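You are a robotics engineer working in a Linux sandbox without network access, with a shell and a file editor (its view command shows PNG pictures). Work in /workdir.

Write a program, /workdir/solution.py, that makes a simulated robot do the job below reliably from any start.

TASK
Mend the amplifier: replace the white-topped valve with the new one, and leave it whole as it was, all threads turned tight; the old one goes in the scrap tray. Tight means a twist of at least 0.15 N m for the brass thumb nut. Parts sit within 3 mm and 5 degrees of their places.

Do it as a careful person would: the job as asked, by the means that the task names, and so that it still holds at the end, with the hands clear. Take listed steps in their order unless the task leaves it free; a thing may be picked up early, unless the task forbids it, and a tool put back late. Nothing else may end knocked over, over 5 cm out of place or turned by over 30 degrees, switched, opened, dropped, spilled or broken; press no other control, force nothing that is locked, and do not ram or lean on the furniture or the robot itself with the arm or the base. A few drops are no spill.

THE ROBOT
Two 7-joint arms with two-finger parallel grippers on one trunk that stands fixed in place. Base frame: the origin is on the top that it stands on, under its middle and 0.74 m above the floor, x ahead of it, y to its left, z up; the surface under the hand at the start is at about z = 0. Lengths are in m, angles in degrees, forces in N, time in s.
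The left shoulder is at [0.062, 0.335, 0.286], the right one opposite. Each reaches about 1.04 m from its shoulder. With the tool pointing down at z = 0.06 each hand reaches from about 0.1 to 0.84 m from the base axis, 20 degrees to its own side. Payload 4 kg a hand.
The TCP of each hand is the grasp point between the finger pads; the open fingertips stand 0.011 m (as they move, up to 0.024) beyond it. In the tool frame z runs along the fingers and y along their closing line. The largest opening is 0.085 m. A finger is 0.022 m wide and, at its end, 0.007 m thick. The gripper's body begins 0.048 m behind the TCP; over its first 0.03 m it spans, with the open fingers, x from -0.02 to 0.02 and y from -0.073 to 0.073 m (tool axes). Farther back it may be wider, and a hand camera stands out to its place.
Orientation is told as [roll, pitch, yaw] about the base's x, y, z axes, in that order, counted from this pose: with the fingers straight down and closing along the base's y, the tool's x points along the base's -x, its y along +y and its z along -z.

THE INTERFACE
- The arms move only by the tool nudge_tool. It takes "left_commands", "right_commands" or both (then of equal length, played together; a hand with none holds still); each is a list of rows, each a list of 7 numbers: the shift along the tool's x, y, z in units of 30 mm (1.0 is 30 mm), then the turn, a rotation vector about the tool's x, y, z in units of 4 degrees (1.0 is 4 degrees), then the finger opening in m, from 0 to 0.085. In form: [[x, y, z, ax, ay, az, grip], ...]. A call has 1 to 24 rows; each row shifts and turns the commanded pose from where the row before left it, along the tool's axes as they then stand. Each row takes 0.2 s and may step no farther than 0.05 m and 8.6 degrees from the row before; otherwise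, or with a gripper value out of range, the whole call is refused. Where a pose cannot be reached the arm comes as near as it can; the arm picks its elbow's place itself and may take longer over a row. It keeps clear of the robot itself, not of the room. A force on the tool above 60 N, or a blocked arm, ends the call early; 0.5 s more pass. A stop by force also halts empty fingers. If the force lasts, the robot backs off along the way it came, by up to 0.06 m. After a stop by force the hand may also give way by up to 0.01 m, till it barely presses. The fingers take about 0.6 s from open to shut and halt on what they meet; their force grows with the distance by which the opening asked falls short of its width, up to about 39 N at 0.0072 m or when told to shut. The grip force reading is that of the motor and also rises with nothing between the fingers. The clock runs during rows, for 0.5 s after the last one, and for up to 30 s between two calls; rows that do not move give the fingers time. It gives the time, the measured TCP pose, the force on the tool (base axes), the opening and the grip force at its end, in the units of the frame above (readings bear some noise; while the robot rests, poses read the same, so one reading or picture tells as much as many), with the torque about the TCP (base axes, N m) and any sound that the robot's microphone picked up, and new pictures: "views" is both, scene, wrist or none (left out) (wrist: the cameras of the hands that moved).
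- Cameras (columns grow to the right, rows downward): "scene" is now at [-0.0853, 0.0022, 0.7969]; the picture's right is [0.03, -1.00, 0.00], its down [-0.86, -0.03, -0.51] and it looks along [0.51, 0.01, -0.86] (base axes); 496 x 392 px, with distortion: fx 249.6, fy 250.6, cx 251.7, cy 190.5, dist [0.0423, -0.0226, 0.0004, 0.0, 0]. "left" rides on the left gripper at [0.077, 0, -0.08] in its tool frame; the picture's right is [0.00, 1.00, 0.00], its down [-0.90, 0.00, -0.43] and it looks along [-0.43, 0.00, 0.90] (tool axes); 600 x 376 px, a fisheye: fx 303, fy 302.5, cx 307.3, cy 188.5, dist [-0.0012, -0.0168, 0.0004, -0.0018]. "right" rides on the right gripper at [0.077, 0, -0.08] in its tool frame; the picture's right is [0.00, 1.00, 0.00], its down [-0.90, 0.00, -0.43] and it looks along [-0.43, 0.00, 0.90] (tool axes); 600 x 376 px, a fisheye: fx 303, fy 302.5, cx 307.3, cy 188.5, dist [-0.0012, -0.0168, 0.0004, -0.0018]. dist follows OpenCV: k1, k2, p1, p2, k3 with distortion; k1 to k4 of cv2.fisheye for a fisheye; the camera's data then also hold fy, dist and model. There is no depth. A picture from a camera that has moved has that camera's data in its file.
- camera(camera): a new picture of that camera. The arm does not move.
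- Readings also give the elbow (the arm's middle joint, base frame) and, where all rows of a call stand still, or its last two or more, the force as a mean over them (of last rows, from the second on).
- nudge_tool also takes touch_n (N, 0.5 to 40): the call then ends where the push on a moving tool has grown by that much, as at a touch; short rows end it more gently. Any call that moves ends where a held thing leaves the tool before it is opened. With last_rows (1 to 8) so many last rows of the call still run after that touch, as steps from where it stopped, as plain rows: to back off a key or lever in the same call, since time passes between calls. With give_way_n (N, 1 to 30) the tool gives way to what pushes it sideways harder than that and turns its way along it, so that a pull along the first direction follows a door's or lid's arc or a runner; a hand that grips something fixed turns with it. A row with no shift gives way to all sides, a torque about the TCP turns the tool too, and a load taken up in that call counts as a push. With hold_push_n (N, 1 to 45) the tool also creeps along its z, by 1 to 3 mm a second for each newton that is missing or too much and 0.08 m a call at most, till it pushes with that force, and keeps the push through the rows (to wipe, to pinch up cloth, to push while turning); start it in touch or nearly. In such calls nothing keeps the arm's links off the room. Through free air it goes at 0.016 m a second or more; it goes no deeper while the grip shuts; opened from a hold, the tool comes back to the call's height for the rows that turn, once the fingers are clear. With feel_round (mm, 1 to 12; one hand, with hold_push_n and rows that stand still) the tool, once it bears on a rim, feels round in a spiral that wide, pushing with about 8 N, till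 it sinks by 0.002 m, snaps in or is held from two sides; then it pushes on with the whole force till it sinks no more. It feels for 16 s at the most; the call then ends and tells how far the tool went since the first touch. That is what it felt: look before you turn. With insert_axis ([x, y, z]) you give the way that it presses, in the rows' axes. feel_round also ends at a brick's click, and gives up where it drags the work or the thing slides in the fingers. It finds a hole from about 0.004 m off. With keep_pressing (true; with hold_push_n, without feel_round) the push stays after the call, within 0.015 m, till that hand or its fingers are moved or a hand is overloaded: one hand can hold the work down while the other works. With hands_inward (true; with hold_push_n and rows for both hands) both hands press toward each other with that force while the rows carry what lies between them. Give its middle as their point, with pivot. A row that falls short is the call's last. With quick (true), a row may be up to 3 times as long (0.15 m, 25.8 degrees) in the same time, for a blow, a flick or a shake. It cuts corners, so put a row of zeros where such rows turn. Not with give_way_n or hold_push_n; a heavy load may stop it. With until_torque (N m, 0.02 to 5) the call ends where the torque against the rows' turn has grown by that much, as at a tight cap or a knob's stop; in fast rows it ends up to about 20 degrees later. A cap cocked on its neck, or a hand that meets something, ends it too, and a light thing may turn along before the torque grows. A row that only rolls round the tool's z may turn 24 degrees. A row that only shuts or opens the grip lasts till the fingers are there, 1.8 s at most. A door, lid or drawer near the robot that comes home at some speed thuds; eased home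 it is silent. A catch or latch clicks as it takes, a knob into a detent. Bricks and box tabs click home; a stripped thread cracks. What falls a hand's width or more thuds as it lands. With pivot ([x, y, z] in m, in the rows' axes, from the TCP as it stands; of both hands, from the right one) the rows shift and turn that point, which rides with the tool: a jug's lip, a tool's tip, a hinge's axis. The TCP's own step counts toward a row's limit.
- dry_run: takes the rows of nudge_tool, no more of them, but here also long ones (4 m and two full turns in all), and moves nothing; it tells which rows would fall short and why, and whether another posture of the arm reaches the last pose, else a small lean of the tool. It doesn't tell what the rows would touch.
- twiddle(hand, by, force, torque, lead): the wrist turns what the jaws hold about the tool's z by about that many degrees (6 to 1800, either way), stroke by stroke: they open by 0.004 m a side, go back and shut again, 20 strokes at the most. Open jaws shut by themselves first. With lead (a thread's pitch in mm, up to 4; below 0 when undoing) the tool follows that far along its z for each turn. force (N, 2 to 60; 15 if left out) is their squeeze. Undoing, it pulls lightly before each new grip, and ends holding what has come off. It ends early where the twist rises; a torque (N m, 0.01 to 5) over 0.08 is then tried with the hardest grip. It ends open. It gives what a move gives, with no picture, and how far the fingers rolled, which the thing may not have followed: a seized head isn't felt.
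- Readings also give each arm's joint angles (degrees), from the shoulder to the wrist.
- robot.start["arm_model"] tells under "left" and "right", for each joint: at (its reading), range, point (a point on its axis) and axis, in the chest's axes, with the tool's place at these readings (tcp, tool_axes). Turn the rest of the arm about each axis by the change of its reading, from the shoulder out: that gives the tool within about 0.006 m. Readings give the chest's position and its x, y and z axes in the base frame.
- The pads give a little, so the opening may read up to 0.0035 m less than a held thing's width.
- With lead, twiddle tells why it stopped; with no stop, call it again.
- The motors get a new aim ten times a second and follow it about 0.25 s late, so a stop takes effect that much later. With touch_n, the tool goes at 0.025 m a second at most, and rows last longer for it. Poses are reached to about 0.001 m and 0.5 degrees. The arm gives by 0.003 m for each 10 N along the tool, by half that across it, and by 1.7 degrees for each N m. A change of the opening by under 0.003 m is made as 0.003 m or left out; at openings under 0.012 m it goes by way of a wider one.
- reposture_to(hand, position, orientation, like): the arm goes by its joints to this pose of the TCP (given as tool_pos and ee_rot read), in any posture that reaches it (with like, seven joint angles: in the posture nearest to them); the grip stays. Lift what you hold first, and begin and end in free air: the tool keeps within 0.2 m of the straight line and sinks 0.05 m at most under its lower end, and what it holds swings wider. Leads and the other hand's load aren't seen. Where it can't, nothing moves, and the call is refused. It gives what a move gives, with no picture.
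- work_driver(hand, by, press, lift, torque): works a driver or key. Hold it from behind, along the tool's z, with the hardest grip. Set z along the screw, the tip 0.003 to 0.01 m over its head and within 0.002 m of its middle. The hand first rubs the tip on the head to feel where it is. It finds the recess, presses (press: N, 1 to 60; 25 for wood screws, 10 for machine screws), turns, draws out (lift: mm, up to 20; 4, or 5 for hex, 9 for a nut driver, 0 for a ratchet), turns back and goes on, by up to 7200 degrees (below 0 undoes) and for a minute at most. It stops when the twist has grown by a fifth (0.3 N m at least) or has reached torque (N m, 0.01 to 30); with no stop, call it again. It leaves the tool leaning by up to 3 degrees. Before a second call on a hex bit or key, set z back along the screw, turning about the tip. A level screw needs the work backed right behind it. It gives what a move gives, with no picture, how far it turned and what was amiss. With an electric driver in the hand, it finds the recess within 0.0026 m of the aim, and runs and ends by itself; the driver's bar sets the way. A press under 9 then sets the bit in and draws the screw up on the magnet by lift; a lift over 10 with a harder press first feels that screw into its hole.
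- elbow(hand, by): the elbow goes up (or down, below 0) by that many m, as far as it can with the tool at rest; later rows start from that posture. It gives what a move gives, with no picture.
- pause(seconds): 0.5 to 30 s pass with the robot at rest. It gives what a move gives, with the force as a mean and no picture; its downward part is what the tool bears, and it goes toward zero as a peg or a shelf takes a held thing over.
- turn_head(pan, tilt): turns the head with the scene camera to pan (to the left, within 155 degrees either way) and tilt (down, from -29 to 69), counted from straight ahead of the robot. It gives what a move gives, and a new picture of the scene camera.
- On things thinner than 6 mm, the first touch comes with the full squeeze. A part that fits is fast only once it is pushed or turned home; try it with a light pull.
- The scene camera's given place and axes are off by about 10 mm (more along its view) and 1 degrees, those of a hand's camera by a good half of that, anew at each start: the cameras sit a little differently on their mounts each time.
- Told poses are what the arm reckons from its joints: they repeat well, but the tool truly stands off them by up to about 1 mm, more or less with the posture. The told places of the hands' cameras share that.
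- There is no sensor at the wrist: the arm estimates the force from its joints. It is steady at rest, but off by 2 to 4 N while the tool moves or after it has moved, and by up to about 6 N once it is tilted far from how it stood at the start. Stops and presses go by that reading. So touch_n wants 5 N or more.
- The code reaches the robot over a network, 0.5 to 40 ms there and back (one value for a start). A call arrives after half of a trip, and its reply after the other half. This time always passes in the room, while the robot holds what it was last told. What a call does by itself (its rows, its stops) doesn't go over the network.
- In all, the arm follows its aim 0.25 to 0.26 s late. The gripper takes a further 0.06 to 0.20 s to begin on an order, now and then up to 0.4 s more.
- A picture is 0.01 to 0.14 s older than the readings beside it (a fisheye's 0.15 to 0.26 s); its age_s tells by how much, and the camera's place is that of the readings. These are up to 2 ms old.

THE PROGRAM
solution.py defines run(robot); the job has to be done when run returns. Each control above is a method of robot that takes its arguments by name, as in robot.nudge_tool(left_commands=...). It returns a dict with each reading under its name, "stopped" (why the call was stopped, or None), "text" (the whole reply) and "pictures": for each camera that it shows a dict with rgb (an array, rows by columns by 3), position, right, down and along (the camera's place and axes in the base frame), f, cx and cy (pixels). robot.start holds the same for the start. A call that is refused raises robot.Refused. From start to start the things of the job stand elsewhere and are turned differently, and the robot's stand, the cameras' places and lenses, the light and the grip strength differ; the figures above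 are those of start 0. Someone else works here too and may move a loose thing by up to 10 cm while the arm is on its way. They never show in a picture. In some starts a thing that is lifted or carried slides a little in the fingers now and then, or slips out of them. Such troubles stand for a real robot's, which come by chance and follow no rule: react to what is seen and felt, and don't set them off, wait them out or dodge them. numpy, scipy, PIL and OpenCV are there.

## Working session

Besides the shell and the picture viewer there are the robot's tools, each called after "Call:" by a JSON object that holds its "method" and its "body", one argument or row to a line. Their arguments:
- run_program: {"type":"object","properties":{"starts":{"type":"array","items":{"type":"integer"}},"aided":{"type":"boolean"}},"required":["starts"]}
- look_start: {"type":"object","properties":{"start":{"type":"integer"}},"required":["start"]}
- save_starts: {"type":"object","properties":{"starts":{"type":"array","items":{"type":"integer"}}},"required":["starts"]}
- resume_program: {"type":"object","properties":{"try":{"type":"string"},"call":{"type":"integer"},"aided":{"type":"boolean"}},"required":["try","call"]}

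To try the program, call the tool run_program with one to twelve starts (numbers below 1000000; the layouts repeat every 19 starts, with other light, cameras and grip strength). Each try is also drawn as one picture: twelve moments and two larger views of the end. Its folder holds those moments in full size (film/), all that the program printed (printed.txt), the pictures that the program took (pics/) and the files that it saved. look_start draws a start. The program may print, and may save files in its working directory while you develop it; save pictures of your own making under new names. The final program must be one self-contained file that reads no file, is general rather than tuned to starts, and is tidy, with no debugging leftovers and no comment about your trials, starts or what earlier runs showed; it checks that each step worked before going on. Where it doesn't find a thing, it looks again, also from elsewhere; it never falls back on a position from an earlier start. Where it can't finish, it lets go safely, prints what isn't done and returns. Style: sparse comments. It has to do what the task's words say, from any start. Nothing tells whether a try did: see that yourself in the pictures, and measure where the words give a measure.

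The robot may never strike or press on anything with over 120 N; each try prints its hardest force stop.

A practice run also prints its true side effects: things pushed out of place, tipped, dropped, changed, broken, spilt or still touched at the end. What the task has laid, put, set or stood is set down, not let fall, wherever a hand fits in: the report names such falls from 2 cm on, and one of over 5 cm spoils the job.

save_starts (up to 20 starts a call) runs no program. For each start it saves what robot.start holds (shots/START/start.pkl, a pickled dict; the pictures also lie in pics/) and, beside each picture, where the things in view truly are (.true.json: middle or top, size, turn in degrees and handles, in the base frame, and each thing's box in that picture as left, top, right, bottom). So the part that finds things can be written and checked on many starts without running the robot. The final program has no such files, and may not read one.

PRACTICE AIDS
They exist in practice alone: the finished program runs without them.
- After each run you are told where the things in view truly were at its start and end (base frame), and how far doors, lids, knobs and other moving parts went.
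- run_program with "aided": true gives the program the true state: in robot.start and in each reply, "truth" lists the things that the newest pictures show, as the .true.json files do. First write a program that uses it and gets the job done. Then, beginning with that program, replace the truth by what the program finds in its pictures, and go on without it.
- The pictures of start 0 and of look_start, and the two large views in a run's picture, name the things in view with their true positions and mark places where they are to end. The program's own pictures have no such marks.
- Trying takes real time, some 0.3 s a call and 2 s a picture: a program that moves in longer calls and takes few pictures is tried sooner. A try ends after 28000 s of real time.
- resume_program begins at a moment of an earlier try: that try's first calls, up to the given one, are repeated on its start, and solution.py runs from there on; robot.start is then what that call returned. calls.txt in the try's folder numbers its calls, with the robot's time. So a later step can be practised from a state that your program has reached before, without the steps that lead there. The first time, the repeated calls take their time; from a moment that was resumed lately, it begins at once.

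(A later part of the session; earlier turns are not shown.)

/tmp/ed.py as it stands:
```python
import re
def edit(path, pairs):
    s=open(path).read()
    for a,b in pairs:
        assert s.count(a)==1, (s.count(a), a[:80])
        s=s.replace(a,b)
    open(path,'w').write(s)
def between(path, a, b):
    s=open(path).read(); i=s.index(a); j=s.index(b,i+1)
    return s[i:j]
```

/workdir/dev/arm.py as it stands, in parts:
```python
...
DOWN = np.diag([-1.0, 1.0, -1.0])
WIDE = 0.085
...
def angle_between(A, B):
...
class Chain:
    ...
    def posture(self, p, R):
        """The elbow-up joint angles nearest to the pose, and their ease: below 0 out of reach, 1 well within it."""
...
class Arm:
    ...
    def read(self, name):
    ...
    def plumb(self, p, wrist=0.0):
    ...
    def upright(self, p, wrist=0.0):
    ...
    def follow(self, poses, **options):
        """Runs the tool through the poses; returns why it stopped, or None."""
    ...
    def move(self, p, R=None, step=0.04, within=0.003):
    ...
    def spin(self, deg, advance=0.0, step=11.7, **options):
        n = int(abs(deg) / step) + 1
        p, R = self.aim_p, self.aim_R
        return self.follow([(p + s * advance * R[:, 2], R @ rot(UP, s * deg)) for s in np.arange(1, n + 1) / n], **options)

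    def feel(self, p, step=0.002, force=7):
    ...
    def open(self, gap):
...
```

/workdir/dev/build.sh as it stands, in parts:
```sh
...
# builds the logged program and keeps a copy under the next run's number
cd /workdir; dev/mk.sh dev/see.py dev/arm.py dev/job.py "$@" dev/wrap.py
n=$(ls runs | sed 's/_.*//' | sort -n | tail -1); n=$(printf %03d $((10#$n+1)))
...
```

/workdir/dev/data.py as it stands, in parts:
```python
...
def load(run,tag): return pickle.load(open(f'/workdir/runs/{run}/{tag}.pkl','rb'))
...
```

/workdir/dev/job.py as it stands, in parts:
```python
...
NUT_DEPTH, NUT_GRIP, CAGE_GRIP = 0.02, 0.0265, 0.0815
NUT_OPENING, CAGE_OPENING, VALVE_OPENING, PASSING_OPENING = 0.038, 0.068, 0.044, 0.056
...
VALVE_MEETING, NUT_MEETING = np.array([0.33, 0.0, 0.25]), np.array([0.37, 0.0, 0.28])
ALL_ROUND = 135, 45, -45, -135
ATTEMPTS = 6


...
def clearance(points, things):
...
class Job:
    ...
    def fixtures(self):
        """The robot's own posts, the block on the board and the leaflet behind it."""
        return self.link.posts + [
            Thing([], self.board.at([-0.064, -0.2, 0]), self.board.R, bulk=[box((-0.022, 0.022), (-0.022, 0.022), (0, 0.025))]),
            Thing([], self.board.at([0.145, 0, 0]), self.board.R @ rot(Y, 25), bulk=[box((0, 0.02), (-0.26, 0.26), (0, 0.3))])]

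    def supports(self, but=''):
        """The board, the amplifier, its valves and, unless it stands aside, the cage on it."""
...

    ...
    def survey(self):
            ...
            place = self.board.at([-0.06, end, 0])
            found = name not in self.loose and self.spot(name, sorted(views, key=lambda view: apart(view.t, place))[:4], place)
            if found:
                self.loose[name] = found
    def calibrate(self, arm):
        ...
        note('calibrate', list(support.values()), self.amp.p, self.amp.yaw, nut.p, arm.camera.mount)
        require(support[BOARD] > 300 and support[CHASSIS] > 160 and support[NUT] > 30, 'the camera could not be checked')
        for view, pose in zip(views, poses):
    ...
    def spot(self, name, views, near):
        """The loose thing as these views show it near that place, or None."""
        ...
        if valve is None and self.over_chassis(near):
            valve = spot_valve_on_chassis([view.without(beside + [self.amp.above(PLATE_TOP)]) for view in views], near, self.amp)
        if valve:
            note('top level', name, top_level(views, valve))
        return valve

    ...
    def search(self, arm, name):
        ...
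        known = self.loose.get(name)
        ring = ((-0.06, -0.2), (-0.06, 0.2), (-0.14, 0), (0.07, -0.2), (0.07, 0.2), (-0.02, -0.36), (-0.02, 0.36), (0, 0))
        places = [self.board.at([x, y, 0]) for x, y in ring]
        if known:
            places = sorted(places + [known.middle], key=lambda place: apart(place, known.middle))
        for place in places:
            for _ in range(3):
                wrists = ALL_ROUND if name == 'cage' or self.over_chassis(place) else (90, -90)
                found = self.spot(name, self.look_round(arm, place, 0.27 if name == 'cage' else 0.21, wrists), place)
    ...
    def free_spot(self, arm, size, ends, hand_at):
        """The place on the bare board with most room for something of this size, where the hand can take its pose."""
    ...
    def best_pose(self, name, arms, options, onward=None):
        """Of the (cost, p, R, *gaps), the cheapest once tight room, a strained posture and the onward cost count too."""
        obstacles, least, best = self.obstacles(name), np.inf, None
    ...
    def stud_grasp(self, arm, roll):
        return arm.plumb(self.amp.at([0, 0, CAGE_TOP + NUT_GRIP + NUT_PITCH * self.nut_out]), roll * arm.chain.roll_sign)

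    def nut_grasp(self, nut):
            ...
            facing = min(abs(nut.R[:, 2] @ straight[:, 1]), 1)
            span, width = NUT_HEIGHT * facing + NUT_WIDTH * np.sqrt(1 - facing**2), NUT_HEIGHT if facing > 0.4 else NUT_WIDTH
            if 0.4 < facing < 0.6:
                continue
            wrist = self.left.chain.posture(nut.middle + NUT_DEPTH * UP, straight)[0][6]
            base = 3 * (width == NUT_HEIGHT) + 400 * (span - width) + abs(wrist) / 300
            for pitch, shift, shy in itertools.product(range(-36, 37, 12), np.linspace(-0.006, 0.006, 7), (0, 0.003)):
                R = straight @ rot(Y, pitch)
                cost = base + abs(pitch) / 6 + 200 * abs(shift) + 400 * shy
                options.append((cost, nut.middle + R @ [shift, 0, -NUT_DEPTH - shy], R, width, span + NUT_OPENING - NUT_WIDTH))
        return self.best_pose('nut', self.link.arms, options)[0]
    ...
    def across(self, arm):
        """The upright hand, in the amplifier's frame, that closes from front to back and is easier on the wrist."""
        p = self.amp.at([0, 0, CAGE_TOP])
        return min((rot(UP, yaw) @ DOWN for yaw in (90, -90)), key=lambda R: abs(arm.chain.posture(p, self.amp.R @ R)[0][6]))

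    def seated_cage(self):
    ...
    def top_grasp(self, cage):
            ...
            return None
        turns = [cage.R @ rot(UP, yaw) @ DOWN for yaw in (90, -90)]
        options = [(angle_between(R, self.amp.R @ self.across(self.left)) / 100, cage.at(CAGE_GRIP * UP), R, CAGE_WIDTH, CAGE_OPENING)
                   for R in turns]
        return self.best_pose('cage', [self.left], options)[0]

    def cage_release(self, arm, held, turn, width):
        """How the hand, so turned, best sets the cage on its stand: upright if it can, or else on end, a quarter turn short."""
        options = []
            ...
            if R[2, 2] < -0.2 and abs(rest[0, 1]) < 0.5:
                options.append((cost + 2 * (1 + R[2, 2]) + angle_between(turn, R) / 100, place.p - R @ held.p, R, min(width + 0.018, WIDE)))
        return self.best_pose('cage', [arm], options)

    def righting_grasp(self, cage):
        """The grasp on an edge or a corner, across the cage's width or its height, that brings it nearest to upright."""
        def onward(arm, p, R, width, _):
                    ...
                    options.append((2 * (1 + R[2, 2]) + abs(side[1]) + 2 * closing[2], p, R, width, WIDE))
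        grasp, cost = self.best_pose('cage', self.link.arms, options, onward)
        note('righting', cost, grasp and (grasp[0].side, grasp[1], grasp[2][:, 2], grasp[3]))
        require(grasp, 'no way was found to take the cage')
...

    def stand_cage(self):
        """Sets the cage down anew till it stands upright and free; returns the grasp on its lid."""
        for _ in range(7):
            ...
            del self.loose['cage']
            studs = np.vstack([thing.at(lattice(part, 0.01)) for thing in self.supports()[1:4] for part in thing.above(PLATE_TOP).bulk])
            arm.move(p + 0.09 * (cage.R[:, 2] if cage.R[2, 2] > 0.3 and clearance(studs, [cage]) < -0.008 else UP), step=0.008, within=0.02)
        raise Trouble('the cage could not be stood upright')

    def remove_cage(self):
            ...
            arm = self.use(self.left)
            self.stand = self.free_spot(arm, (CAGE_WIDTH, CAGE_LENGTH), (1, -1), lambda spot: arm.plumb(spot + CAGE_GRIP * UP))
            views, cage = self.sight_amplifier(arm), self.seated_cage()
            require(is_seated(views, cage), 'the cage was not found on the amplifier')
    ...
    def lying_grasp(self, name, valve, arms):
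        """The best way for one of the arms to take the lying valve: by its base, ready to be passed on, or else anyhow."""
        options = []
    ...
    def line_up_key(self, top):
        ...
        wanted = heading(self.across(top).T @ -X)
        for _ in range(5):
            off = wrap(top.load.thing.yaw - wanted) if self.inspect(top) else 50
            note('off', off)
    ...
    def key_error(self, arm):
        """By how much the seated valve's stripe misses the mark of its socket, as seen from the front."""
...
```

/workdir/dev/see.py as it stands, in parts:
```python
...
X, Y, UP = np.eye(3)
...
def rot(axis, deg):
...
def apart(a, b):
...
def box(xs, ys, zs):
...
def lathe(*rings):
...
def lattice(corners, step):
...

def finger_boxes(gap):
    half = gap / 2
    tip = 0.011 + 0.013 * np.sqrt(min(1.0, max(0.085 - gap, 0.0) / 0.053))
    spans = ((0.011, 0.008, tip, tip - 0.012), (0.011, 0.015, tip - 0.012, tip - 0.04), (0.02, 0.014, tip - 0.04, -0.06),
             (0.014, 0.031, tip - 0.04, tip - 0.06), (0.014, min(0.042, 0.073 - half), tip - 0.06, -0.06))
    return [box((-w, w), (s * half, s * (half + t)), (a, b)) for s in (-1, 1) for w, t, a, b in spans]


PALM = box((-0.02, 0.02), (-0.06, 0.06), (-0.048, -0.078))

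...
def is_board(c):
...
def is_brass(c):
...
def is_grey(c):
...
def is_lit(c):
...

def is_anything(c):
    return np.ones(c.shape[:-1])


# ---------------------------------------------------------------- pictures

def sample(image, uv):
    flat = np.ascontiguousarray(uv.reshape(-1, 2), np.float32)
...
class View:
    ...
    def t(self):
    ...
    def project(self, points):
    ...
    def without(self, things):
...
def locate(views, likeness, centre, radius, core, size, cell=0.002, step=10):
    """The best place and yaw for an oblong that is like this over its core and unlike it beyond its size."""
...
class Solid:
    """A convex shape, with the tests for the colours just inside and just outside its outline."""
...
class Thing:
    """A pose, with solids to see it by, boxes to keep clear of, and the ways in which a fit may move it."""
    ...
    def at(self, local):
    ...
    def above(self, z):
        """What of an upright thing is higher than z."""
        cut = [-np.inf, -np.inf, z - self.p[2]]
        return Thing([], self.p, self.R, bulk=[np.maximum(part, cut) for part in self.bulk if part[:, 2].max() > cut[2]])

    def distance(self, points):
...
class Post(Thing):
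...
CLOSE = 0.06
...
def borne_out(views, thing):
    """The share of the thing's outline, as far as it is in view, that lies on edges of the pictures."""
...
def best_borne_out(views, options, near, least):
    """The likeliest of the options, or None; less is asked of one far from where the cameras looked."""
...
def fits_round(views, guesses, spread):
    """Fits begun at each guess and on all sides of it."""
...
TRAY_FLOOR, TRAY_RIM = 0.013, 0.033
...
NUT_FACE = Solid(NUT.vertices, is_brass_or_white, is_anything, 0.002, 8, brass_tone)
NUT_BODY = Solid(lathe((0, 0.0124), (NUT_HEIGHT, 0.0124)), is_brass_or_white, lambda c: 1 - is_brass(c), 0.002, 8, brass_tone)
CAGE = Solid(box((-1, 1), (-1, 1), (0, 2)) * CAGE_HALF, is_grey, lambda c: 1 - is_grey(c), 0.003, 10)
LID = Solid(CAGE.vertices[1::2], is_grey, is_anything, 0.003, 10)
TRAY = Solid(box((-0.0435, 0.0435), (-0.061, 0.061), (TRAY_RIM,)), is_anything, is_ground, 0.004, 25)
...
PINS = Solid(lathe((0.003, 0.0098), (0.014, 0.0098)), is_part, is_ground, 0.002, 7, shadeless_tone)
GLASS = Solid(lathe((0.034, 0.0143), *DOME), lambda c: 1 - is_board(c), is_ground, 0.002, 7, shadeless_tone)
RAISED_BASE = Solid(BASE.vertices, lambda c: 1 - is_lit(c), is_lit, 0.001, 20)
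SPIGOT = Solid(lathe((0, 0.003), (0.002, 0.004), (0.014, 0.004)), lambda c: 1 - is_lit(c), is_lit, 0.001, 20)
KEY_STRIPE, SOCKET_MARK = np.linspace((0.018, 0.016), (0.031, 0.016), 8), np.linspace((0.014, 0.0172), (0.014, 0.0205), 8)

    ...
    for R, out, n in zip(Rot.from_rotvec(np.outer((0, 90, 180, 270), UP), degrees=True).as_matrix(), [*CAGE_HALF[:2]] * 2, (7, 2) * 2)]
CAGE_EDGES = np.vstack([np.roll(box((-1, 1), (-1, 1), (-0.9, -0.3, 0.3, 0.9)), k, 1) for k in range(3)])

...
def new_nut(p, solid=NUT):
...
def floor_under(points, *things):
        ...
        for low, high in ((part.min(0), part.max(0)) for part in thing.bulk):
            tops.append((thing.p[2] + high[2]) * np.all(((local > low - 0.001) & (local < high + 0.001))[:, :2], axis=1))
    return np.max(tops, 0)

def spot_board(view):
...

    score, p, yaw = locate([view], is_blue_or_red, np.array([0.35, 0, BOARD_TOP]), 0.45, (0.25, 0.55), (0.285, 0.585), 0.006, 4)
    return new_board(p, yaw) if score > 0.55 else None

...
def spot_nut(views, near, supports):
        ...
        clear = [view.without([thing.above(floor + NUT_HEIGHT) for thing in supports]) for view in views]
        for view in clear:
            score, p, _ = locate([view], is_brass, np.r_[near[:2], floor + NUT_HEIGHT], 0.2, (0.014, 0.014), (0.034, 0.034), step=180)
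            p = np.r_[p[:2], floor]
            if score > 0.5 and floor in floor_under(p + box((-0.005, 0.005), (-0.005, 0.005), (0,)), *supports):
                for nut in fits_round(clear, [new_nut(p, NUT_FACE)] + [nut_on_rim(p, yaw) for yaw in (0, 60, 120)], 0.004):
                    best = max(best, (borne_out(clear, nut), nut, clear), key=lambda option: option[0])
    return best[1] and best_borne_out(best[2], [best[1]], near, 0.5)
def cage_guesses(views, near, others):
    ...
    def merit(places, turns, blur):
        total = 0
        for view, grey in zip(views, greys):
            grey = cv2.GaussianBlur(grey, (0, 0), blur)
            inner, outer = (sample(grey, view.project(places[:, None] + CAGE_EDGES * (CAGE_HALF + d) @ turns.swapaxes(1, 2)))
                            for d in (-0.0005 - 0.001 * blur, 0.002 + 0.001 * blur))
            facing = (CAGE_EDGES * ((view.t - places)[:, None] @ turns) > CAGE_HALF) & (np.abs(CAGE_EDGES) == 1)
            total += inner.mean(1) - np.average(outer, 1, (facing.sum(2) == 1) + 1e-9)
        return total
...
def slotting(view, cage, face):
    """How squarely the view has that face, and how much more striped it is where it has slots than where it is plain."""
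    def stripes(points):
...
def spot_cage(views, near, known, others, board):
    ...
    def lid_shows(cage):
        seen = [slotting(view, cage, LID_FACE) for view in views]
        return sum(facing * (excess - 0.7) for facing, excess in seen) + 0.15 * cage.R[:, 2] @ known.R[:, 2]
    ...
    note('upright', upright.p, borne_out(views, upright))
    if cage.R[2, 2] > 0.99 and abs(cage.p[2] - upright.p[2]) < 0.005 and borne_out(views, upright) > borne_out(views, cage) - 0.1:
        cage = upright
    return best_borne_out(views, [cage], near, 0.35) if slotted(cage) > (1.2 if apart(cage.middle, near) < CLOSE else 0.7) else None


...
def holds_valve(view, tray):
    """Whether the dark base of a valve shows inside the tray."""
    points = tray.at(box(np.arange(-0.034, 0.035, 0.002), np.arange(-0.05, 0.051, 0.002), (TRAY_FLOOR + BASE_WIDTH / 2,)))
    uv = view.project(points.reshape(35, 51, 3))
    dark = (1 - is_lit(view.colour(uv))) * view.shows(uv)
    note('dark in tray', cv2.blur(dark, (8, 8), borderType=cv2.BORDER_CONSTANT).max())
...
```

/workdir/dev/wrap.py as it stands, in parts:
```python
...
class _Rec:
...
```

```bash
cd /workdir && cp dev/see.py dev/hist/see_102.py && cp dev/job.py dev/hist/job_102.py && cp dev/arm.py dev/hist/arm_102.py && python - <<'E'
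exec(open('/tmp/ed.py').read())
S,A,J='dev/see.py','dev/arm.py','dev/job.py'
edit(S,[
("""    spans = ((0.011, 0.008, tip, tip - 0.012), (0.011, 0.015, tip - 0.012, tip - 0.04), (0.02, 0.014, tip - 0.04, -0.06),
             (0.014, 0.031, tip - 0.04, tip - 0.06), (0.014, min(0.042, 0.073 - half), tip - 0.06, -0.06))
""","""    spans = ((0.011, 0.008, tip, tip - 0.012),
             (0.011, 0.015, tip - 0.012, tip - 0.04),
             (0.02, 0.014, tip - 0.04, -0.06),
             (0.014, 0.031, tip - 0.04, tip - 0.06),
             (0.014, min(0.042, 0.073 - half), tip - 0.06, -0.06))
"""),
("def finger_boxes(gap):\n",'def finger_boxes(gap):\n    """Boxes round both fingers, in the tool\'s frame."""\n'),
("""        return Thing([], self.p, self.R, bulk=[np.maximum(part, cut) for part in self.bulk if part[:, 2].max() > cut[2]])
""","""        bulk = [np.maximum(part, cut) for part in self.bulk if part[:, 2].max() > cut[2]]
        return Thing([], self.p, self.R, bulk=bulk)
"""),
("""NUT_BODY = Solid(lathe((0, 0.0124), (NUT_HEIGHT, 0.0124)), is_brass_or_white, lambda c: 1 - is_brass(c), 0.002, 8, brass_tone)
CAGE = Solid(box((-1, 1), (-1, 1), (0, 2)) * CAGE_HALF, is_grey, lambda c: 1 - is_grey(c), 0.003, 10)
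""","""NUT_BODY = Solid(lathe((0, 0.0124), (NUT_HEIGHT, 0.0124)), is_brass_or_white, unlike(is_brass), 0.002, 8, brass_tone)
CAGE = Solid(box((-1, 1), (-1, 1), (0, 2)) * CAGE_HALF, is_grey, unlike(is_grey), 0.003, 10)
"""),
("lambda c: 1 - is_board(c), is_ground","unlike(is_board), is_ground"),
("BASE.vertices, lambda c: 1 - is_lit(c), is_lit","BASE.vertices, unlike(is_lit), is_lit"),
("(0.014, 0.004)), lambda c: 1 - is_lit(c), is_lit","(0.014, 0.004)), unlike(is_lit), is_lit"),
("""def is_anything(c):
    return np.ones(c.shape[:-1])
""","""def is_anything(c):
    return np.ones(c.shape[:-1])


def unlike(test):
    return lambda c: 1 - test(c)
"""),
(between(S,"KEY_STRIPE, SOCKET_MARK","CAGE_EDGES = "),
'''KEY_STRIPE = np.linspace((0.018, 0.016), (0.031, 0.016), 8)
SOCKET_MARK = np.linspace((0.014, 0.0172), (0.014, 0.0205), 8)

Face = namedtuple('Face', 'normal across slots plain')


def lid_face(normal):
    slots = box((-0.01, 0, 0.01), np.outer((-1, 1), 0.016 + SLOT_PITCH * np.arange(6)).ravel(), (CAGE_HEIGHT,))
    return Face(normal, Y, slots, box((-0.014, -0.008, 0.008, 0.014), np.linspace(-0.008, 0.008, 6), (CAGE_HEIGHT,)))


def wall_face(yaw):
    R, (out, n) = rot(UP, yaw), (CAGE_LENGTH / 2, 2) if yaw % 180 else (CAGE_WIDTH / 2, 7)
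    slots, plain = (box((out,), SLOT_PITCH * np.arange(-n, n + 1), zs) for zs in ((0.02, 0.04, 0.06), (0.005, 0.075)))
    return Face(R[:, 0], R[:, 1], slots @ R.T, plain @ R.T)


CAGE_FACES = [lid_face(UP), lid_face(-UP)] + [wall_face(yaw) for yaw in (0, 90, 180, 270)]
'''),
("slotting(view, cage, LID_FACE)","slotting(view, cage, CAGE_FACES[0])"),
("""            tops.append((thing.p[2] + high[2]) * np.all(((local > low - 0.001) & (local < high + 0.001))[:, :2], axis=1))
""","""            within = np.all(((local > low - 0.001) & (local < high + 0.001))[:, :2], axis=1)
            tops.append((thing.p[2] + high[2]) * within)
"""),
("""    score, p, yaw = locate([view], is_blue_or_red, np.array([0.35, 0, BOARD_TOP]), 0.45, (0.25, 0.55), (0.285, 0.585), 0.006, 4)
""","""    ahead = np.array([0.35, 0, BOARD_TOP])
    score, p, yaw = locate([view], is_blue_or_red, ahead, 0.45, (0.25, 0.55), (0.285, 0.585), 0.006, 4)
"""),
("""        for view in clear:
            score, p, _ = locate([view], is_brass, np.r_[near[:2], floor + NUT_HEIGHT], 0.2, (0.014, 0.014), (0.034, 0.034), step=180)
""","""        centre = np.r_[near[:2], floor + NUT_HEIGHT]
        for view in clear:
            score, p, _ = locate([view], is_brass, centre, 0.2, (0.014, 0.014), (0.034, 0.034), step=180)
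"""),
("""                for nut in fits_round(clear, [new_nut(p, NUT_FACE)] + [nut_on_rim(p, yaw) for yaw in (0, 60, 120)], 0.004):
""","""                guesses = [new_nut(p, NUT_FACE)] + [nut_on_rim(p, yaw) for yaw in (0, 60, 120)]
                for nut in fits_round(clear, guesses, 0.004):
"""),
("""        total = 0
        for view, grey in zip(views, greys):
            grey = cv2.GaussianBlur(grey, (0, 0), blur)
            inner, outer = (sample(grey, view.project(places[:, None] + CAGE_EDGES * (CAGE_HALF + d) @ turns.swapaxes(1, 2)))
                            for d in (-0.0005 - 0.001 * blur, 0.002 + 0.001 * blur))
""","""        total = 0
        frames = [places[:, None] + CAGE_EDGES * (CAGE_HALF + d) @ turns.swapaxes(1, 2)
                  for d in (-0.0005 - 0.001 * blur, 0.002 + 0.001 * blur)]
        for view, grey in zip(views, greys):
            grey = cv2.GaussianBlur(grey, (0, 0), blur)
            inner, outer = (sample(grey, view.project(frame)) for frame in frames)
"""),
('"""How squarely the view has that face, and how much more striped it is where it has slots than where it is plain."""',
 '"""How squarely the view has that face, and how much more striped its slots are than its plain parts."""'),
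("""    if cage.R[2, 2] > 0.99 and abs(cage.p[2] - upright.p[2]) < 0.005 and borne_out(views, upright) > borne_out(views, cage) - 0.1:
        cage = upright
    return best_borne_out(views, [cage], near, 0.35) if slotted(cage) > (1.2 if apart(cage.middle, near) < CLOSE else 0.7) else None
""","""    standing = cage.R[2, 2] > 0.99 and abs(cage.p[2] - upright.p[2]) < 0.005
    if standing and borne_out(views, upright) > borne_out(views, cage) - 0.1:
        cage = upright
    least = 1.2 if apart(cage.middle, near) < CLOSE else 0.7
    return best_borne_out(views, [cage], near, 0.35) if slotted(cage) > least else None
"""),
("""    points = tray.at(box(np.arange(-0.034, 0.035, 0.002), np.arange(-0.05, 0.051, 0.002), (TRAY_FLOOR + BASE_WIDTH / 2,)))
    uv = view.project(points.reshape(35, 51, 3))
""","""    inside = box(np.linspace(-0.034, 0.034, 35), np.linspace(-0.05, 0.05, 51), (TRAY_FLOOR + BASE_WIDTH / 2,))
    uv = view.project(tray.at(inside).reshape(35, 51, 3))
"""),
])
edit(A,[("""        p, R = self.aim_p, self.aim_R
        return self.follow([(p + s * advance * R[:, 2], R @ rot(UP, s * deg)) for s in np.arange(1, n + 1) / n], **options)
""","""        p, R, shares = self.aim_p, self.aim_R, np.arange(1, n + 1) / n
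        return self.follow([(p + s * advance * R[:, 2], R @ rot(UP, s * deg)) for s in shares], **options)
""")])
edit(J,[
(between(J,"        return self.link.posts + [\n","    def supports"),
"""        block, leaflet = box((-0.022, 0.022), (-0.022, 0.022), (0, 0.025)), box((0, 0.02), (-0.26, 0.26), (0, 0.3))
        return self.link.posts + [Thing([], self.board.at([-0.064, -0.2, 0]), self.board.R, bulk=[block]),
                                  Thing([], self.board.at([0.145, 0, 0]), self.board.R @ rot(Y, 25), bulk=[leaflet])]

"""),
("""            found = name not in self.loose and self.spot(name, sorted(views, key=lambda view: apart(view.t, place))[:4], place)
""","""            nearest = sorted(views, key=lambda view: apart(view.t, place))[:4]
            found = name not in self.loose and self.spot(name, nearest, place)
"""),
("support[NUT] > 30, 'the camera could not be checked')","support[NUT] > 30, 'the camera was not checked')"),
("""            valve = spot_valve_on_chassis([view.without(beside + [self.amp.above(PLATE_TOP)]) for view in views], near, self.amp)
        if valve:
            note('top level', name, top_level(views, valve))
""","""            clear = [view.without(beside + [self.amp.above(PLATE_TOP)]) for view in views]
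            return spot_valve_on_chassis(clear, near, self.amp)
"""),
("""        ring = ((-0.06, -0.2), (-0.06, 0.2), (-0.14, 0), (0.07, -0.2), (0.07, 0.2), (-0.02, -0.36), (-0.02, 0.36), (0, 0))
        places = [self.board.at([x, y, 0]) for x, y in ring]
""","""        places = [self.board.at([x, y, 0]) for x, y in LOOKOUTS]
"""),
("ALL_ROUND = 135, 45, -45, -135\n","ALL_ROUND = 135, 45, -45, -135\nLOOKOUTS = (-0.06, -0.2), (-0.06, 0.2), (-0.14, 0), (0.07, -0.2), (0.07, 0.2), (-0.02, -0.36), (-0.02, 0.36), (0, 0)\n"),
('"""Of the (cost, p, R, *gaps), the cheapest once tight room, a strained posture and the onward cost count too."""',
 '"""The cheapest of the (cost, p, R, *gaps), counting tight room, a strained posture and the onward cost too."""'),
("""        return arm.plumb(self.amp.at([0, 0, CAGE_TOP + NUT_GRIP + NUT_PITCH * self.nut_out]), roll * arm.chain.roll_sign)
""","""        height = CAGE_TOP + NUT_GRIP + NUT_PITCH * self.nut_out
        return arm.plumb(self.amp.at(height * UP), roll * arm.chain.roll_sign)
"""),
("""            span, width = NUT_HEIGHT * facing + NUT_WIDTH * np.sqrt(1 - facing**2), NUT_HEIGHT if facing > 0.4 else NUT_WIDTH
            if 0.4 < facing < 0.6:
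                continue
""","""            if 0.4 < facing < 0.6:
                continue
            span = NUT_HEIGHT * facing + NUT_WIDTH * np.sqrt(1 - facing**2)
            width, opening = NUT_HEIGHT if facing > 0.4 else NUT_WIDTH, span + NUT_OPENING - NUT_WIDTH
"""),
("R, width, span + NUT_OPENING - NUT_WIDTH))","R, width, opening))"),
("""        return min((rot(UP, yaw) @ DOWN for yaw in (90, -90)), key=lambda R: abs(arm.chain.posture(p, self.amp.R @ R)[0][6]))
""","""        turns = [rot(UP, yaw) @ DOWN for yaw in (90, -90)]
        return min(turns, key=lambda R: abs(arm.chain.posture(p, self.amp.R @ R)[0][6]))
"""),
("""        turns = [cage.R @ rot(UP, yaw) @ DOWN for yaw in (90, -90)]
        options = [(angle_between(R, self.amp.R @ self.across(self.left)) / 100, cage.at(CAGE_GRIP * UP), R, CAGE_WIDTH, CAGE_OPENING)
                   for R in turns]
""","""        p, final = cage.at(CAGE_GRIP * UP), self.amp.R @ self.across(self.left)
        turns = [cage.R @ rot(UP, yaw) @ DOWN for yaw in (90, -90)]
        options = [(angle_between(R, final) / 100, p, R, CAGE_WIDTH, CAGE_OPENING) for R in turns]
"""),
('"""How the hand, so turned, best sets the cage on its stand: upright if it can, or else on end, a quarter turn short."""',
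 '"""How the hand, so turned, best sets the cage on its stand: upright if it can, or else on end."""'),
("""                options.append((cost + 2 * (1 + R[2, 2]) + angle_between(turn, R) / 100, place.p - R @ held.p, R, min(width + 0.018, WIDE)))
""","""                cost += 2 * (1 + R[2, 2]) + angle_between(turn, R) / 100
                options.append((cost, place.p - R @ held.p, R, min(width + 0.018, WIDE)))
"""),
('"""The grasp on an edge or a corner, across the cage\'s width or its height, that brings it nearest to upright."""',
 '"""The grasp on an edge or a corner, across the cage\'s width or height, that brings it nearest to upright."""'),
("""        grasp, cost = self.best_pose('cage', self.link.arms, options, onward)
        note('righting', cost, grasp and""","""        grasp = self.best_pose('cage', self.link.arms, options, onward)[0]
        note('righting', grasp and"""),
("""            studs = np.vstack([thing.at(lattice(part, 0.01)) for thing in self.supports()[1:4] for part in thing.above(PLATE_TOP).bulk])
            arm.move(p + 0.09 * (cage.R[:, 2] if cage.R[2, 2] > 0.3 and clearance(studs, [cage]) < -0.008 else UP), step=0.008, within=0.02)
""","""            arm.move(p + 0.09 * self.way_off(cage), step=0.008, within=0.02)
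"""),
("""    def stand_cage(self):
""",'''    def way_off(self, cage):
        """Straight up, or along its own axis if it hangs aslant over something on the chassis."""
        uprights = [thing.above(PLATE_TOP) for thing in self.supports()[1:4]]
        points = np.vstack([thing.at(lattice(part, 0.01)) for thing in uprights for part in thing.bulk])
        return cage.R[:, 2] if cage.R[2, 2] > 0.3 and clearance(points, [cage]) < -0.008 else UP

    def stand_cage(self):
'''),
("""            self.stand = self.free_spot(arm, (CAGE_WIDTH, CAGE_LENGTH), (1, -1), lambda spot: arm.plumb(spot + CAGE_GRIP * UP))
""","""            self.stand = self.free_spot(arm, 2 * CAGE_HALF, (1, -1), lambda spot: arm.plumb(spot + CAGE_GRIP * UP))
"""),
('"""The best way for one of the arms to take the lying valve: by its base, ready to be passed on, or else anyhow."""',
 '"""How one of the arms best takes the lying valve: by its base, ready to be passed on, or else anyhow."""'),
("""        for _ in range(3):
            error = self.key_error(arm)""","""        for _ in range(5):
            error = self.key_error(arm)"""),
])
E
python dev/final.py
cat > dev/same.py <<'E'
# replays tapes through solution.py and reports the first call whose arguments differ
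import sys,pickle,numpy as np
def tape(run):
    out=[]
    with open(f'/workdir/runs/{run}/tape.pkl','rb') as f:
        try:
            while 1: out.append(pickle.load(f))
        except EOFError: pass
    return out
class End(BaseException): pass
class Fake:
    class Refused(Exception): pass
    def __init__(s,t): s.t,s.start,s.n,s.worst=t,t[0],0,0
    def __getattr__(s,name):
        def call(**kw):
            s.n+=1
            if s.n>=len(s.t): raise End('past the end')
            old,okw,r=s.t[s.n]
            if old!=name or set(okw)!=set(kw): raise End(f'call {s.n}: {name} {list(kw)} for {old} {list(okw)}')
            for k in kw:
                if isinstance(kw[k],str): d=kw[k]!=okw[k]
                else:
                    a,b=np.array(kw[k],float),np.array(okw[k],float); d=np.abs(a-b).max() if a.shape==b.shape else 9
                s.worst=max(s.worst,d)
                if d>float(sys.argv[1]): raise End(f'call {s.n}: {k} differs by {d}')
            return r
        return call
for run in sys.argv[2:]:
    run=run.split('/')[-1]; g={'print':lambda *a:None}; exec(open('/workdir/solution.py').read(),g)
    f=Fake(tape(run))
    try: g['run'](f); print(run,'same',f.n,len(f.t)-1,round(float(f.worst),6),flush=True)
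    except End as e: print(run,e,flush=True)
E
(python dev/same.py 0.01 runs/102_start1{72,80,81,82,83,85} > /tmp/o1 2>&1 &  python dev/same.py 0.01 runs/102_start1{86,87,88,89,90,91} > /tmp/o2 2>&1; wait); cat /tmp/o1 /tmp/o2
```

```text
once: ['run']
1879 lines; over 120: []
102_start172 same 442 442 0.0
102_start180 same 472 472 0.0
102_start181 same 403 403 0.0
102_start182 same 426 426 0.0
102_start183 same 479 479 0.0
102_start185 same 407 407 0.0
102_start186 same 413 413 0.0
102_start187 call 397: right_commands differs by 9
102_start188 same 414 414 0.0
102_start189 same 407 407 0.0
102_start190 same 516 516 0.0
102_start191 same 453 453 0.0
```

Call:
{"method": "run_program", "body": {
  "starts": [300,301,302,303,304,305,306,307,308,309,310,311]
}}

```text
start 300: the program ran to its end; ended at 1015 s after 475 calls; force stops 0; side effects: none; picture: runs/103_start300/film.png
truly, at the start (base frame, m): black valve cage middle [0.271, 0.04, 0.105], turned -90.0 degrees; valve middle [0.271, 0.074, 0.097], turned -90.0 degrees; valve middle [0.305, -0.219, 0.025], turned 87.0 degrees; brass thumb nut middle [0.271, 0.04, 0.152], turned -90.0 degrees; white-topped valve middle [0.271, 0.006, 0.097], turned -90.0 degrees; scrap tray top [0.235, 0.245, 0.013], turned -90.0 degrees; valve amplifier middle [0.299, 0.04, 0.084], turned -90.0 degrees; amplifier leaflet middle [0.553, 0.093, 0.133], turned -91.0 degrees; scrap tray middle [0.235, 0.245, 0.021], turned -90.0 degrees; blue parts board middle [0.295, 0.04, 0.013], turned -90.0 degrees
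truly, at the end (base frame, m): black valve cage middle [0.271, 0.04, 0.105], turned -90.0 degrees; valve middle [0.271, 0.074, 0.097], turned -90.0 degrees; valve middle [0.271, 0.006, 0.097], turned -89.0 degrees; brass thumb nut middle [0.271, 0.04, 0.151], turned 140.0 degrees; white-topped valve middle [0.235, 0.245, 0.028], turned 15.0 degrees; scrap tray top [0.235, 0.245, 0.013], turned -90.0 degrees; valve amplifier middle [0.299, 0.04, 0.084], turned -90.0 degrees; blue parts board middle [0.295, 0.04, 0.013], turned -90.0 degrees; scrap tray middle [0.235, 0.245, 0.021], turned -90.0 degrees; amplifier leaflet middle [0.553, 0.093, 0.133], turned -91.0 degrees
refit_nut: the nut is not where it was
Done.

start 301: the program ran to its end; ended at 928 s after 425 calls; force stops 0; side effects: none; picture: runs/103_start301/film.png
truly, at the start (base frame, m): black valve cage middle [0.271, 0.04, 0.105], turned -90.0 degrees; valve middle [0.271, 0.074, 0.097], turned -90.0 degrees; valve middle [0.253, -0.228, 0.024], turned 56.0 degrees; brass thumb nut middle [0.271, 0.04, 0.152], turned -90.0 degrees; white-topped valve middle [0.271, 0.006, 0.097], turned -90.0 degrees; scrap tray top [0.235, 0.245, 0.013], turned -90.0 degrees; valve amplifier middle [0.299, 0.04, 0.084], turned -90.0 degrees; amplifier leaflet middle [0.551, 0.06, 0.133], turned -89.0 degrees; scrap tray middle [0.235, 0.245, 0.021], turned -90.0 degrees
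truly, at the end (base frame, m): black valve cage middle [0.271, 0.04, 0.105], turned -90.0 degrees; valve middle [0.271, 0.075, 0.097], turned -90.0 degrees; valve middle [0.271, 0.007, 0.097], turned -89.0 degrees; brass thumb nut middle [0.271, 0.041, 0.151], turned 107.0 degrees; white-topped valve middle [0.233, 0.245, 0.028], turned 4.0 degrees; scrap tray top [0.235, 0.246, 0.013], turned -90.0 degrees; valve amplifier middle [0.299, 0.041, 0.084], turned -90.0 degrees; blue parts board middle [0.295, 0.041, 0.013], turned -90.0 degrees; amplifier leaflet middle [0.551, 0.06, 0.133], turned -89.0 degrees; scrap tray middle [0.235, 0.246, 0.021], turned -90.0 degrees
Done.

start 302: the program ran to its end; ended at 973 s after 460 calls; force stops 0; side effects: none; picture: runs/103_start302/film.png
truly, at the start (base frame, m): black valve cage middle [0.321, -0.01, 0.105], turned -90.0 degrees; valve middle [0.321, 0.024, 0.097], turned -90.0 degrees; valve middle [0.186, -0.245, 0.015], turned 157.0 degrees; brass thumb nut middle [0.321, -0.01, 0.152], turned -90.0 degrees; white-topped valve middle [0.321, -0.044, 0.097], turned -90.0 degrees; scrap tray top [0.285, 0.195, 0.013], turned -90.0 degrees; valve amplifier middle [0.349, -0.01, 0.084], turned -90.0 degrees; scrap tray middle [0.285, 0.195, 0.021], turned -90.0 degrees; amplifier leaflet middle [0.596, -0.003, 0.133], turned -89.0 degrees; blue parts board middle [0.345, -0.01, 0.013], turned -90.0 degrees
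truly, at the end (base frame, m): black valve cage middle [0.321, -0.01, 0.105], turned -90.0 degrees; valve middle [0.321, 0.024, 0.097], turned -90.0 degrees; valve middle [0.321, -0.044, 0.097], turned -90.0 degrees; brass thumb nut middle [0.321, -0.01, 0.151], turned 102.0 degrees; white-topped valve middle [0.285, 0.194, 0.028], turned 15.0 degrees; scrap tray top [0.285, 0.195, 0.013], turned -90.0 degrees; valve amplifier middle [0.349, -0.01, 0.084], turned -90.0 degrees; blue parts board middle [0.345, -0.01, 0.013], turned -90.0 degrees; amplifier leaflet middle [0.596, -0.003, 0.133], turned -89.0 degrees; scrap tray middle [0.285, 0.195, 0.021], turned -90.0 degrees
Done.

start 303: the program ran to its end; ended at 915 s after 412 calls; force stops 0; side effects: none; picture: runs/103_start303/film.png
truly, at the start (base frame, m): black valve cage middle [0.221, -0.01, 0.105], turned -90.0 degrees; valve middle [0.221, 0.024, 0.097], turned -90.0 degrees; valve middle [0.248, -0.221, 0.025], turned 68.0 degrees; brass thumb nut middle [0.221, -0.01, 0.152], turned -90.0 degrees; white-topped valve middle [0.221, -0.044, 0.097], turned -90.0 degrees; scrap tray top [0.185, 0.195, 0.013], turned -90.0 degrees; amplifier leaflet middle [0.49, -0.036, 0.133], turned -91.0 degrees; valve amplifier middle [0.249, -0.01, 0.084], turned -90.0 degrees; blue parts board middle [0.245, -0.01, 0.013], turned -90.0 degrees; scrap tray middle [0.185, 0.195, 0.021], turned -90.0 degrees
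truly, at the end (base frame, m): black valve cage middle [0.222, -0.011, 0.105], turned -90.0 degrees; valve middle [0.221, 0.024, 0.097], turned -90.0 degrees; valve middle [0.221, -0.044, 0.097], turned -89.0 degrees; brass thumb nut middle [0.221, -0.01, 0.151], turned 87.0 degrees; white-topped valve middle [0.185, 0.193, 0.028], turned 15.0 degrees; scrap tray top [0.185, 0.195, 0.013], turned -90.0 degrees; valve amplifier middle [0.249, -0.01, 0.084], turned -90.0 degrees; blue parts board middle [0.245, -0.01, 0.013], turned -90.0 degrees; amplifier leaflet middle [0.49, -0.036, 0.133], turned -91.0 degrees; scrap tray middle [0.185, 0.195, 0.021], turned -90.0 degrees
Done.

start 304: the program ran to its end; ended at 875 s after 395 calls; force stops 0; side effects: none; picture: runs/103_start304/film.png
truly, at the start (base frame, m): black valve cage middle [0.321, -0.01, 0.105], turned -90.0 degrees; valve middle [0.321, 0.024, 0.097], turned -90.0 degrees; valve middle [0.323, -0.225, 0.025], turned 68.0 degrees; brass thumb nut middle [0.321, -0.01, 0.152], turned -90.0 degrees; white-topped valve middle [0.321, -0.044, 0.097], turned -90.0 degrees; scrap tray top [0.285, 0.195, 0.013], turned -90.0 degrees; valve amplifier middle [0.349, -0.01, 0.084], turned -90.0 degrees; amplifier leaflet middle [0.6, -0.034, 0.133], turned -88.0 degrees; blue parts board middle [0.345, -0.01, 0.013], turned -90.0 degrees; scrap tray middle [0.285, 0.195, 0.021], turned -90.0 degrees
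truly, at the end (base frame, m): black valve cage middle [0.321, -0.011, 0.105], turned -90.0 degrees; valve middle [0.321, 0.024, 0.097], turned -90.0 degrees; valve middle [0.321, -0.044, 0.097], turned -90.0 degrees; brass thumb nut middle [0.321, -0.01, 0.151], turned 104.0 degrees; white-topped valve middle [0.285, 0.195, 0.028], turned 16.0 degrees; scrap tray top [0.285, 0.195, 0.013], turned -90.0 degrees; valve amplifier middle [0.349, -0.01, 0.084], turned -90.0 degrees; blue parts board middle [0.345, -0.01, 0.013], turned -90.0 degrees; amplifier leaflet middle [0.6, -0.034, 0.133], turned -88.0 degrees; scrap tray middle [0.285, 0.195, 0.021], turned -90.0 degrees
Done.

start 305: the program ran to its end; ended at 980 s after 455 calls; force stops 0; side effects: none; picture: runs/103_start305/film.png
truly, at the start (base frame, m): black valve cage middle [0.321, 0.09, 0.105], turned -90.0 degrees; valve middle [0.321, 0.124, 0.097], turned -90.0 degrees; valve middle [0.269, -0.175, 0.025], turned 51.0 degrees; brass thumb nut middle [0.321, 0.09, 0.152], turned -90.0 degrees; white-topped valve middle [0.321, 0.056, 0.097], turned -90.0 degrees; scrap tray top [0.285, 0.295, 0.013], turned -90.0 degrees; valve amplifier middle [0.349, 0.09, 0.084], turned -90.0 degrees; blue parts board middle [0.345, 0.09, 0.013], turned -90.0 degrees; amplifier leaflet middle [0.607, 0.081, 0.133], turned -92.0 degrees; scrap tray middle [0.285, 0.295, 0.021], turned -90.0 degrees
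truly, at the end (base frame, m): black valve cage middle [0.321, 0.089, 0.105], turned -90.0 degrees; valve middle [0.321, 0.124, 0.097], turned -90.0 degrees; valve middle [0.321, 0.056, 0.097], turned -89.0 degrees; brass thumb nut middle [0.321, 0.09, 0.151], turned 108.0 degrees; white-topped valve middle [0.284, 0.295, 0.028], turned 16.0 degrees; scrap tray top [0.285, 0.295, 0.013], turned -90.0 degrees; valve amplifier middle [0.349, 0.09, 0.084], turned -90.0 degrees; blue parts board middle [0.345, 0.09, 0.013], turned -90.0 degrees; scrap tray middle [0.285, 0.295, 0.021], turned -90.0 degrees; amplifier leaflet middle [0.607, 0.081, 0.133], turned -92.0 degrees
remove_cage: the cage slipped out of the left hand
remove_cage: the cage slipped out of the left hand
refit_cage: the cage slipped out of the left hand
Done.

start 306: the program ran to its end; ended at 897 s after 413 calls; force stops 0; side effects: none; picture: runs/103_start306/film.png
truly, at the start (base frame, m): black valve cage middle [0.271, 0.04, 0.105], turned -90.0 degrees; valve middle [0.271, 0.074, 0.097], turned -90.0 degrees; valve middle [0.218, -0.234, 0.024], turned -22.0 degrees; brass thumb nut middle [0.271, 0.04, 0.152], turned -90.0 degrees; white-topped valve middle [0.271, 0.006, 0.097], turned -90.0 degrees; scrap tray top [0.235, 0.245, 0.013], turned -90.0 degrees; amplifier leaflet middle [0.553, 0.056, 0.133], turned -94.0 degrees; valve amplifier middle [0.299, 0.04, 0.084], turned -90.0 degrees; scrap tray middle [0.235, 0.245, 0.021], turned -90.0 degrees; blue parts board middle [0.295, 0.04, 0.013], turned -90.0 degrees
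truly, at the end (base frame, m): black valve cage middle [0.272, 0.041, 0.105], turned -90.0 degrees; valve middle [0.271, 0.074, 0.097], turned -90.0 degrees; valve middle [0.271, 0.006, 0.097], turned -89.0 degrees; brass thumb nut middle [0.271, 0.04, 0.151], turned 96.0 degrees; white-topped valve middle [0.235, 0.242, 0.028], turned 16.0 degrees; scrap tray top [0.235, 0.245, 0.013], turned -90.0 degrees; valve amplifier middle [0.299, 0.04, 0.084], turned -90.0 degrees; blue parts board middle [0.295, 0.04, 0.013], turned -90.0 degrees; amplifier leaflet middle [0.553, 0.056, 0.133], turned -94.0 degrees; scrap tray middle [0.235, 0.245, 0.021], turned -90.0 degrees
Done.

start 307: the program ran to its end; ended at 915 s after 427 calls; force stops 0; side effects: none; picture: runs/103_start307/film.png
truly, at the start (base frame, m): black valve cage middle [0.221, -0.01, 0.105], turned -90.0 degrees; valve middle [0.221, 0.024, 0.097], turned -90.0 degrees; valve middle [0.182, -0.313, 0.019], turned -12.0 degrees; brass thumb nut middle [0.221, -0.01, 0.152], turned -90.0 degrees; white-topped valve middle [0.221, -0.044, 0.097], turned -90.0 degrees; scrap tray top [0.185, 0.195, 0.013], turned -90.0 degrees; amplifier leaflet middle [0.498, -0.012, 0.133], turned -91.0 degrees; valve amplifier middle [0.249, -0.01, 0.084], turned -90.0 degrees; blue parts board middle [0.245, -0.01, 0.013], turned -90.0 degrees; scrap tray middle [0.185, 0.195, 0.021], turned -90.0 degrees
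truly, at the end (base frame, m): black valve cage middle [0.22, -0.01, 0.105], turned -90.0 degrees; valve middle [0.221, 0.024, 0.097], turned -90.0 degrees; valve middle [0.221, -0.044, 0.097], turned -89.0 degrees; brass thumb nut middle [0.221, -0.01, 0.151], turned 88.0 degrees; white-topped valve middle [0.186, 0.195, 0.028], turned 16.0 degrees; scrap tray top [0.185, 0.195, 0.013], turned -90.0 degrees; valve amplifier middle [0.249, -0.01, 0.084], turned -90.0 degrees; blue parts board middle [0.245, -0.01, 0.013], turned -90.0 degrees; amplifier leaflet middle [0.498, -0.012, 0.133], turned -91.0 degrees; scrap tray middle [0.185, 0.195, 0.021], turned -90.0 degrees
Done.

start 308: the program ran to its end; ended at 902 s after 404 calls; force stops 0; side effects: none; picture: runs/103_start308/film.png
truly, at the start (base frame, m): black valve cage middle [0.321, -0.01, 0.105], turned -90.0 degrees; valve middle [0.321, 0.024, 0.097], turned -90.0 degrees; valve middle [0.151, -0.24, 0.015], turned 26.0 degrees; brass thumb nut middle [0.321, -0.01, 0.152], turned -90.0 degrees; white-topped valve middle [0.321, -0.044, 0.097], turned -90.0 degrees; scrap tray top [0.285, 0.195, 0.013], turned -90.0 degrees; valve amplifier middle [0.349, -0.01, 0.084], turned -90.0 degrees; amplifier leaflet middle [0.611, -0.092, 0.133], turned -90.0 degrees; blue parts board middle [0.345, -0.01, 0.013], turned -90.0 degrees; scrap tray middle [0.285, 0.195, 0.021], turned -90.0 degrees
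truly, at the end (base frame, m): black valve cage middle [0.321, -0.01, 0.105], turned -90.0 degrees; valve middle [0.321, 0.025, 0.097], turned -90.0 degrees; valve middle [0.321, -0.043, 0.097], turned -89.0 degrees; brass thumb nut middle [0.321, -0.009, 0.151], turned 102.0 degrees; white-topped valve middle [0.287, 0.192, 0.028], turned 16.0 degrees; scrap tray top [0.285, 0.195, 0.013], turned -90.0 degrees; valve amplifier middle [0.349, -0.009, 0.084], turned -90.0 degrees; blue parts board middle [0.345, -0.01, 0.013], turned -90.0 degrees; scrap tray middle [0.285, 0.195, 0.021], turned -90.0 degrees; amplifier leaflet middle [0.611, -0.092, 0.133], turned -90.0 degrees
Done.

start 309: the program ran to its end; ended at 991 s after 461 calls; force stops 0; side effects: none; picture: runs/103_start309/film.png
truly, at the start (base frame, m): black valve cage middle [0.321, -0.01, 0.105], turned -90.0 degrees; valve middle [0.321, 0.024, 0.097], turned -90.0 degrees; valve middle [0.185, -0.227, 0.015], turned -24.0 degrees; brass thumb nut middle [0.321, -0.01, 0.152], turned -90.0 degrees; white-topped valve middle [0.321, -0.044, 0.097], turned -90.0 degrees; scrap tray top [0.285, 0.195, 0.013], turned -90.0 degrees; valve amplifier middle [0.349, -0.01, 0.084], turned -90.0 degrees; amplifier leaflet middle [0.603, -0.002, 0.133], turned -89.0 degrees; scrap tray middle [0.285, 0.195, 0.021], turned -90.0 degrees; blue parts board middle [0.345, -0.01, 0.013], turned -90.0 degrees
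truly, at the end (base frame, m): black valve cage middle [0.321, -0.01, 0.105], turned -90.0 degrees; valve middle [0.321, 0.024, 0.097], turned -90.0 degrees; valve middle [0.321, -0.044, 0.097], turned -89.0 degrees; brass thumb nut middle [0.321, -0.01, 0.151], turned 105.0 degrees; white-topped valve middle [0.285, 0.194, 0.028], turned 16.0 degrees; scrap tray top [0.285, 0.195, 0.013], turned -90.0 degrees; valve amplifier middle [0.349, -0.01, 0.084], turned -90.0 degrees; blue parts board middle [0.345, -0.01, 0.013], turned -90.0 degrees; amplifier leaflet middle [0.603, -0.002, 0.133], turned -89.0 degrees; scrap tray middle [0.285, 0.195, 0.021], turned -90.0 degrees
remove_nut: the nut slipped out of the left hand
remove_nut: the nut slipped out of the left hand
Done.

start 310: the program ran to its end; ended at 926 s after 437 calls; force stops 0; side effects: none; picture: runs/103_start310/film.png
truly, at the start (base frame, m): black valve cage middle [0.221, -0.01, 0.105], turned -90.0 degrees; valve middle [0.221, 0.024, 0.097], turned -90.0 degrees; valve middle [0.278, -0.212, 0.025], turned -137.0 degrees; brass thumb nut middle [0.221, -0.01, 0.152], turned -90.0 degrees; white-topped valve middle [0.221, -0.044, 0.097], turned -90.0 degrees; scrap tray top [0.185, 0.195, 0.013], turned -90.0 degrees; amplifier leaflet middle [0.501, -0.008, 0.133], turned -91.0 degrees; valve amplifier middle [0.249, -0.01, 0.084], turned -90.0 degrees; scrap tray middle [0.185, 0.195, 0.021], turned -90.0 degrees; blue parts board middle [0.245, -0.01, 0.013], turned -90.0 degrees
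truly, at the end (base frame, m): black valve cage middle [0.222, -0.011, 0.105], turned -90.0 degrees; valve middle [0.221, 0.024, 0.097], turned -90.0 degrees; valve middle [0.221, -0.044, 0.097], turned -89.0 degrees; brass thumb nut middle [0.221, -0.01, 0.151], turned 90.0 degrees; white-topped valve middle [0.183, 0.194, 0.028], turned 16.0 degrees; scrap tray top [0.185, 0.195, 0.013], turned -90.0 degrees; valve amplifier middle [0.249, -0.01, 0.084], turned -90.0 degrees; blue parts board middle [0.245, -0.01, 0.013], turned -90.0 degrees; amplifier leaflet middle [0.501, -0.008, 0.133], turned -91.0 degrees; scrap tray middle [0.185, 0.195, 0.021], turned -90.0 degrees
Done.

start 311: the program ran to its end; ended at 1043 s after 484 calls; force stops 0; side effects: none; picture: runs/103_start311/film.png
truly, at the start (base frame, m): black valve cage middle [0.271, 0.04, 0.105], turned -90.0 degrees; valve middle [0.271, 0.074, 0.097], turned -90.0 degrees; valve middle [0.177, -0.204, 0.025], turned -57.0 degrees; brass thumb nut middle [0.271, 0.04, 0.152], turned -90.0 degrees; white-topped valve middle [0.271, 0.006, 0.097], turned -90.0 degrees; scrap tray top [0.235, 0.245, 0.013], turned -90.0 degrees; valve amplifier middle [0.299, 0.04, 0.084], turned -90.0 degrees; scrap tray middle [0.235, 0.245, 0.021], turned -90.0 degrees; amplifier leaflet middle [0.563, 0.015, 0.133], turned -91.0 degrees; blue parts board middle [0.295, 0.04, 0.013], turned -90.0 degrees
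truly, at the end (base frame, m): black valve cage middle [0.272, 0.039, 0.105], turned -90.0 degrees; valve middle [0.271, 0.074, 0.097], turned -90.0 degrees; valve middle [0.271, 0.006, 0.097], turned -89.0 degrees; brass thumb nut middle [0.271, 0.04, 0.151], turned 101.0 degrees; white-topped valve middle [0.235, 0.244, 0.028], turned 15.0 degrees; scrap tray top [0.235, 0.245, 0.013], turned -90.0 degrees; valve amplifier middle [0.299, 0.04, 0.084], turned -90.0 degrees; blue parts board middle [0.295, 0.04, 0.013], turned -90.0 degrees; scrap tray middle [0.235, 0.245, 0.021], turned -90.0 degrees; amplifier leaflet middle [0.563, 0.015, 0.133], turned -91.0 degrees
Done.
```

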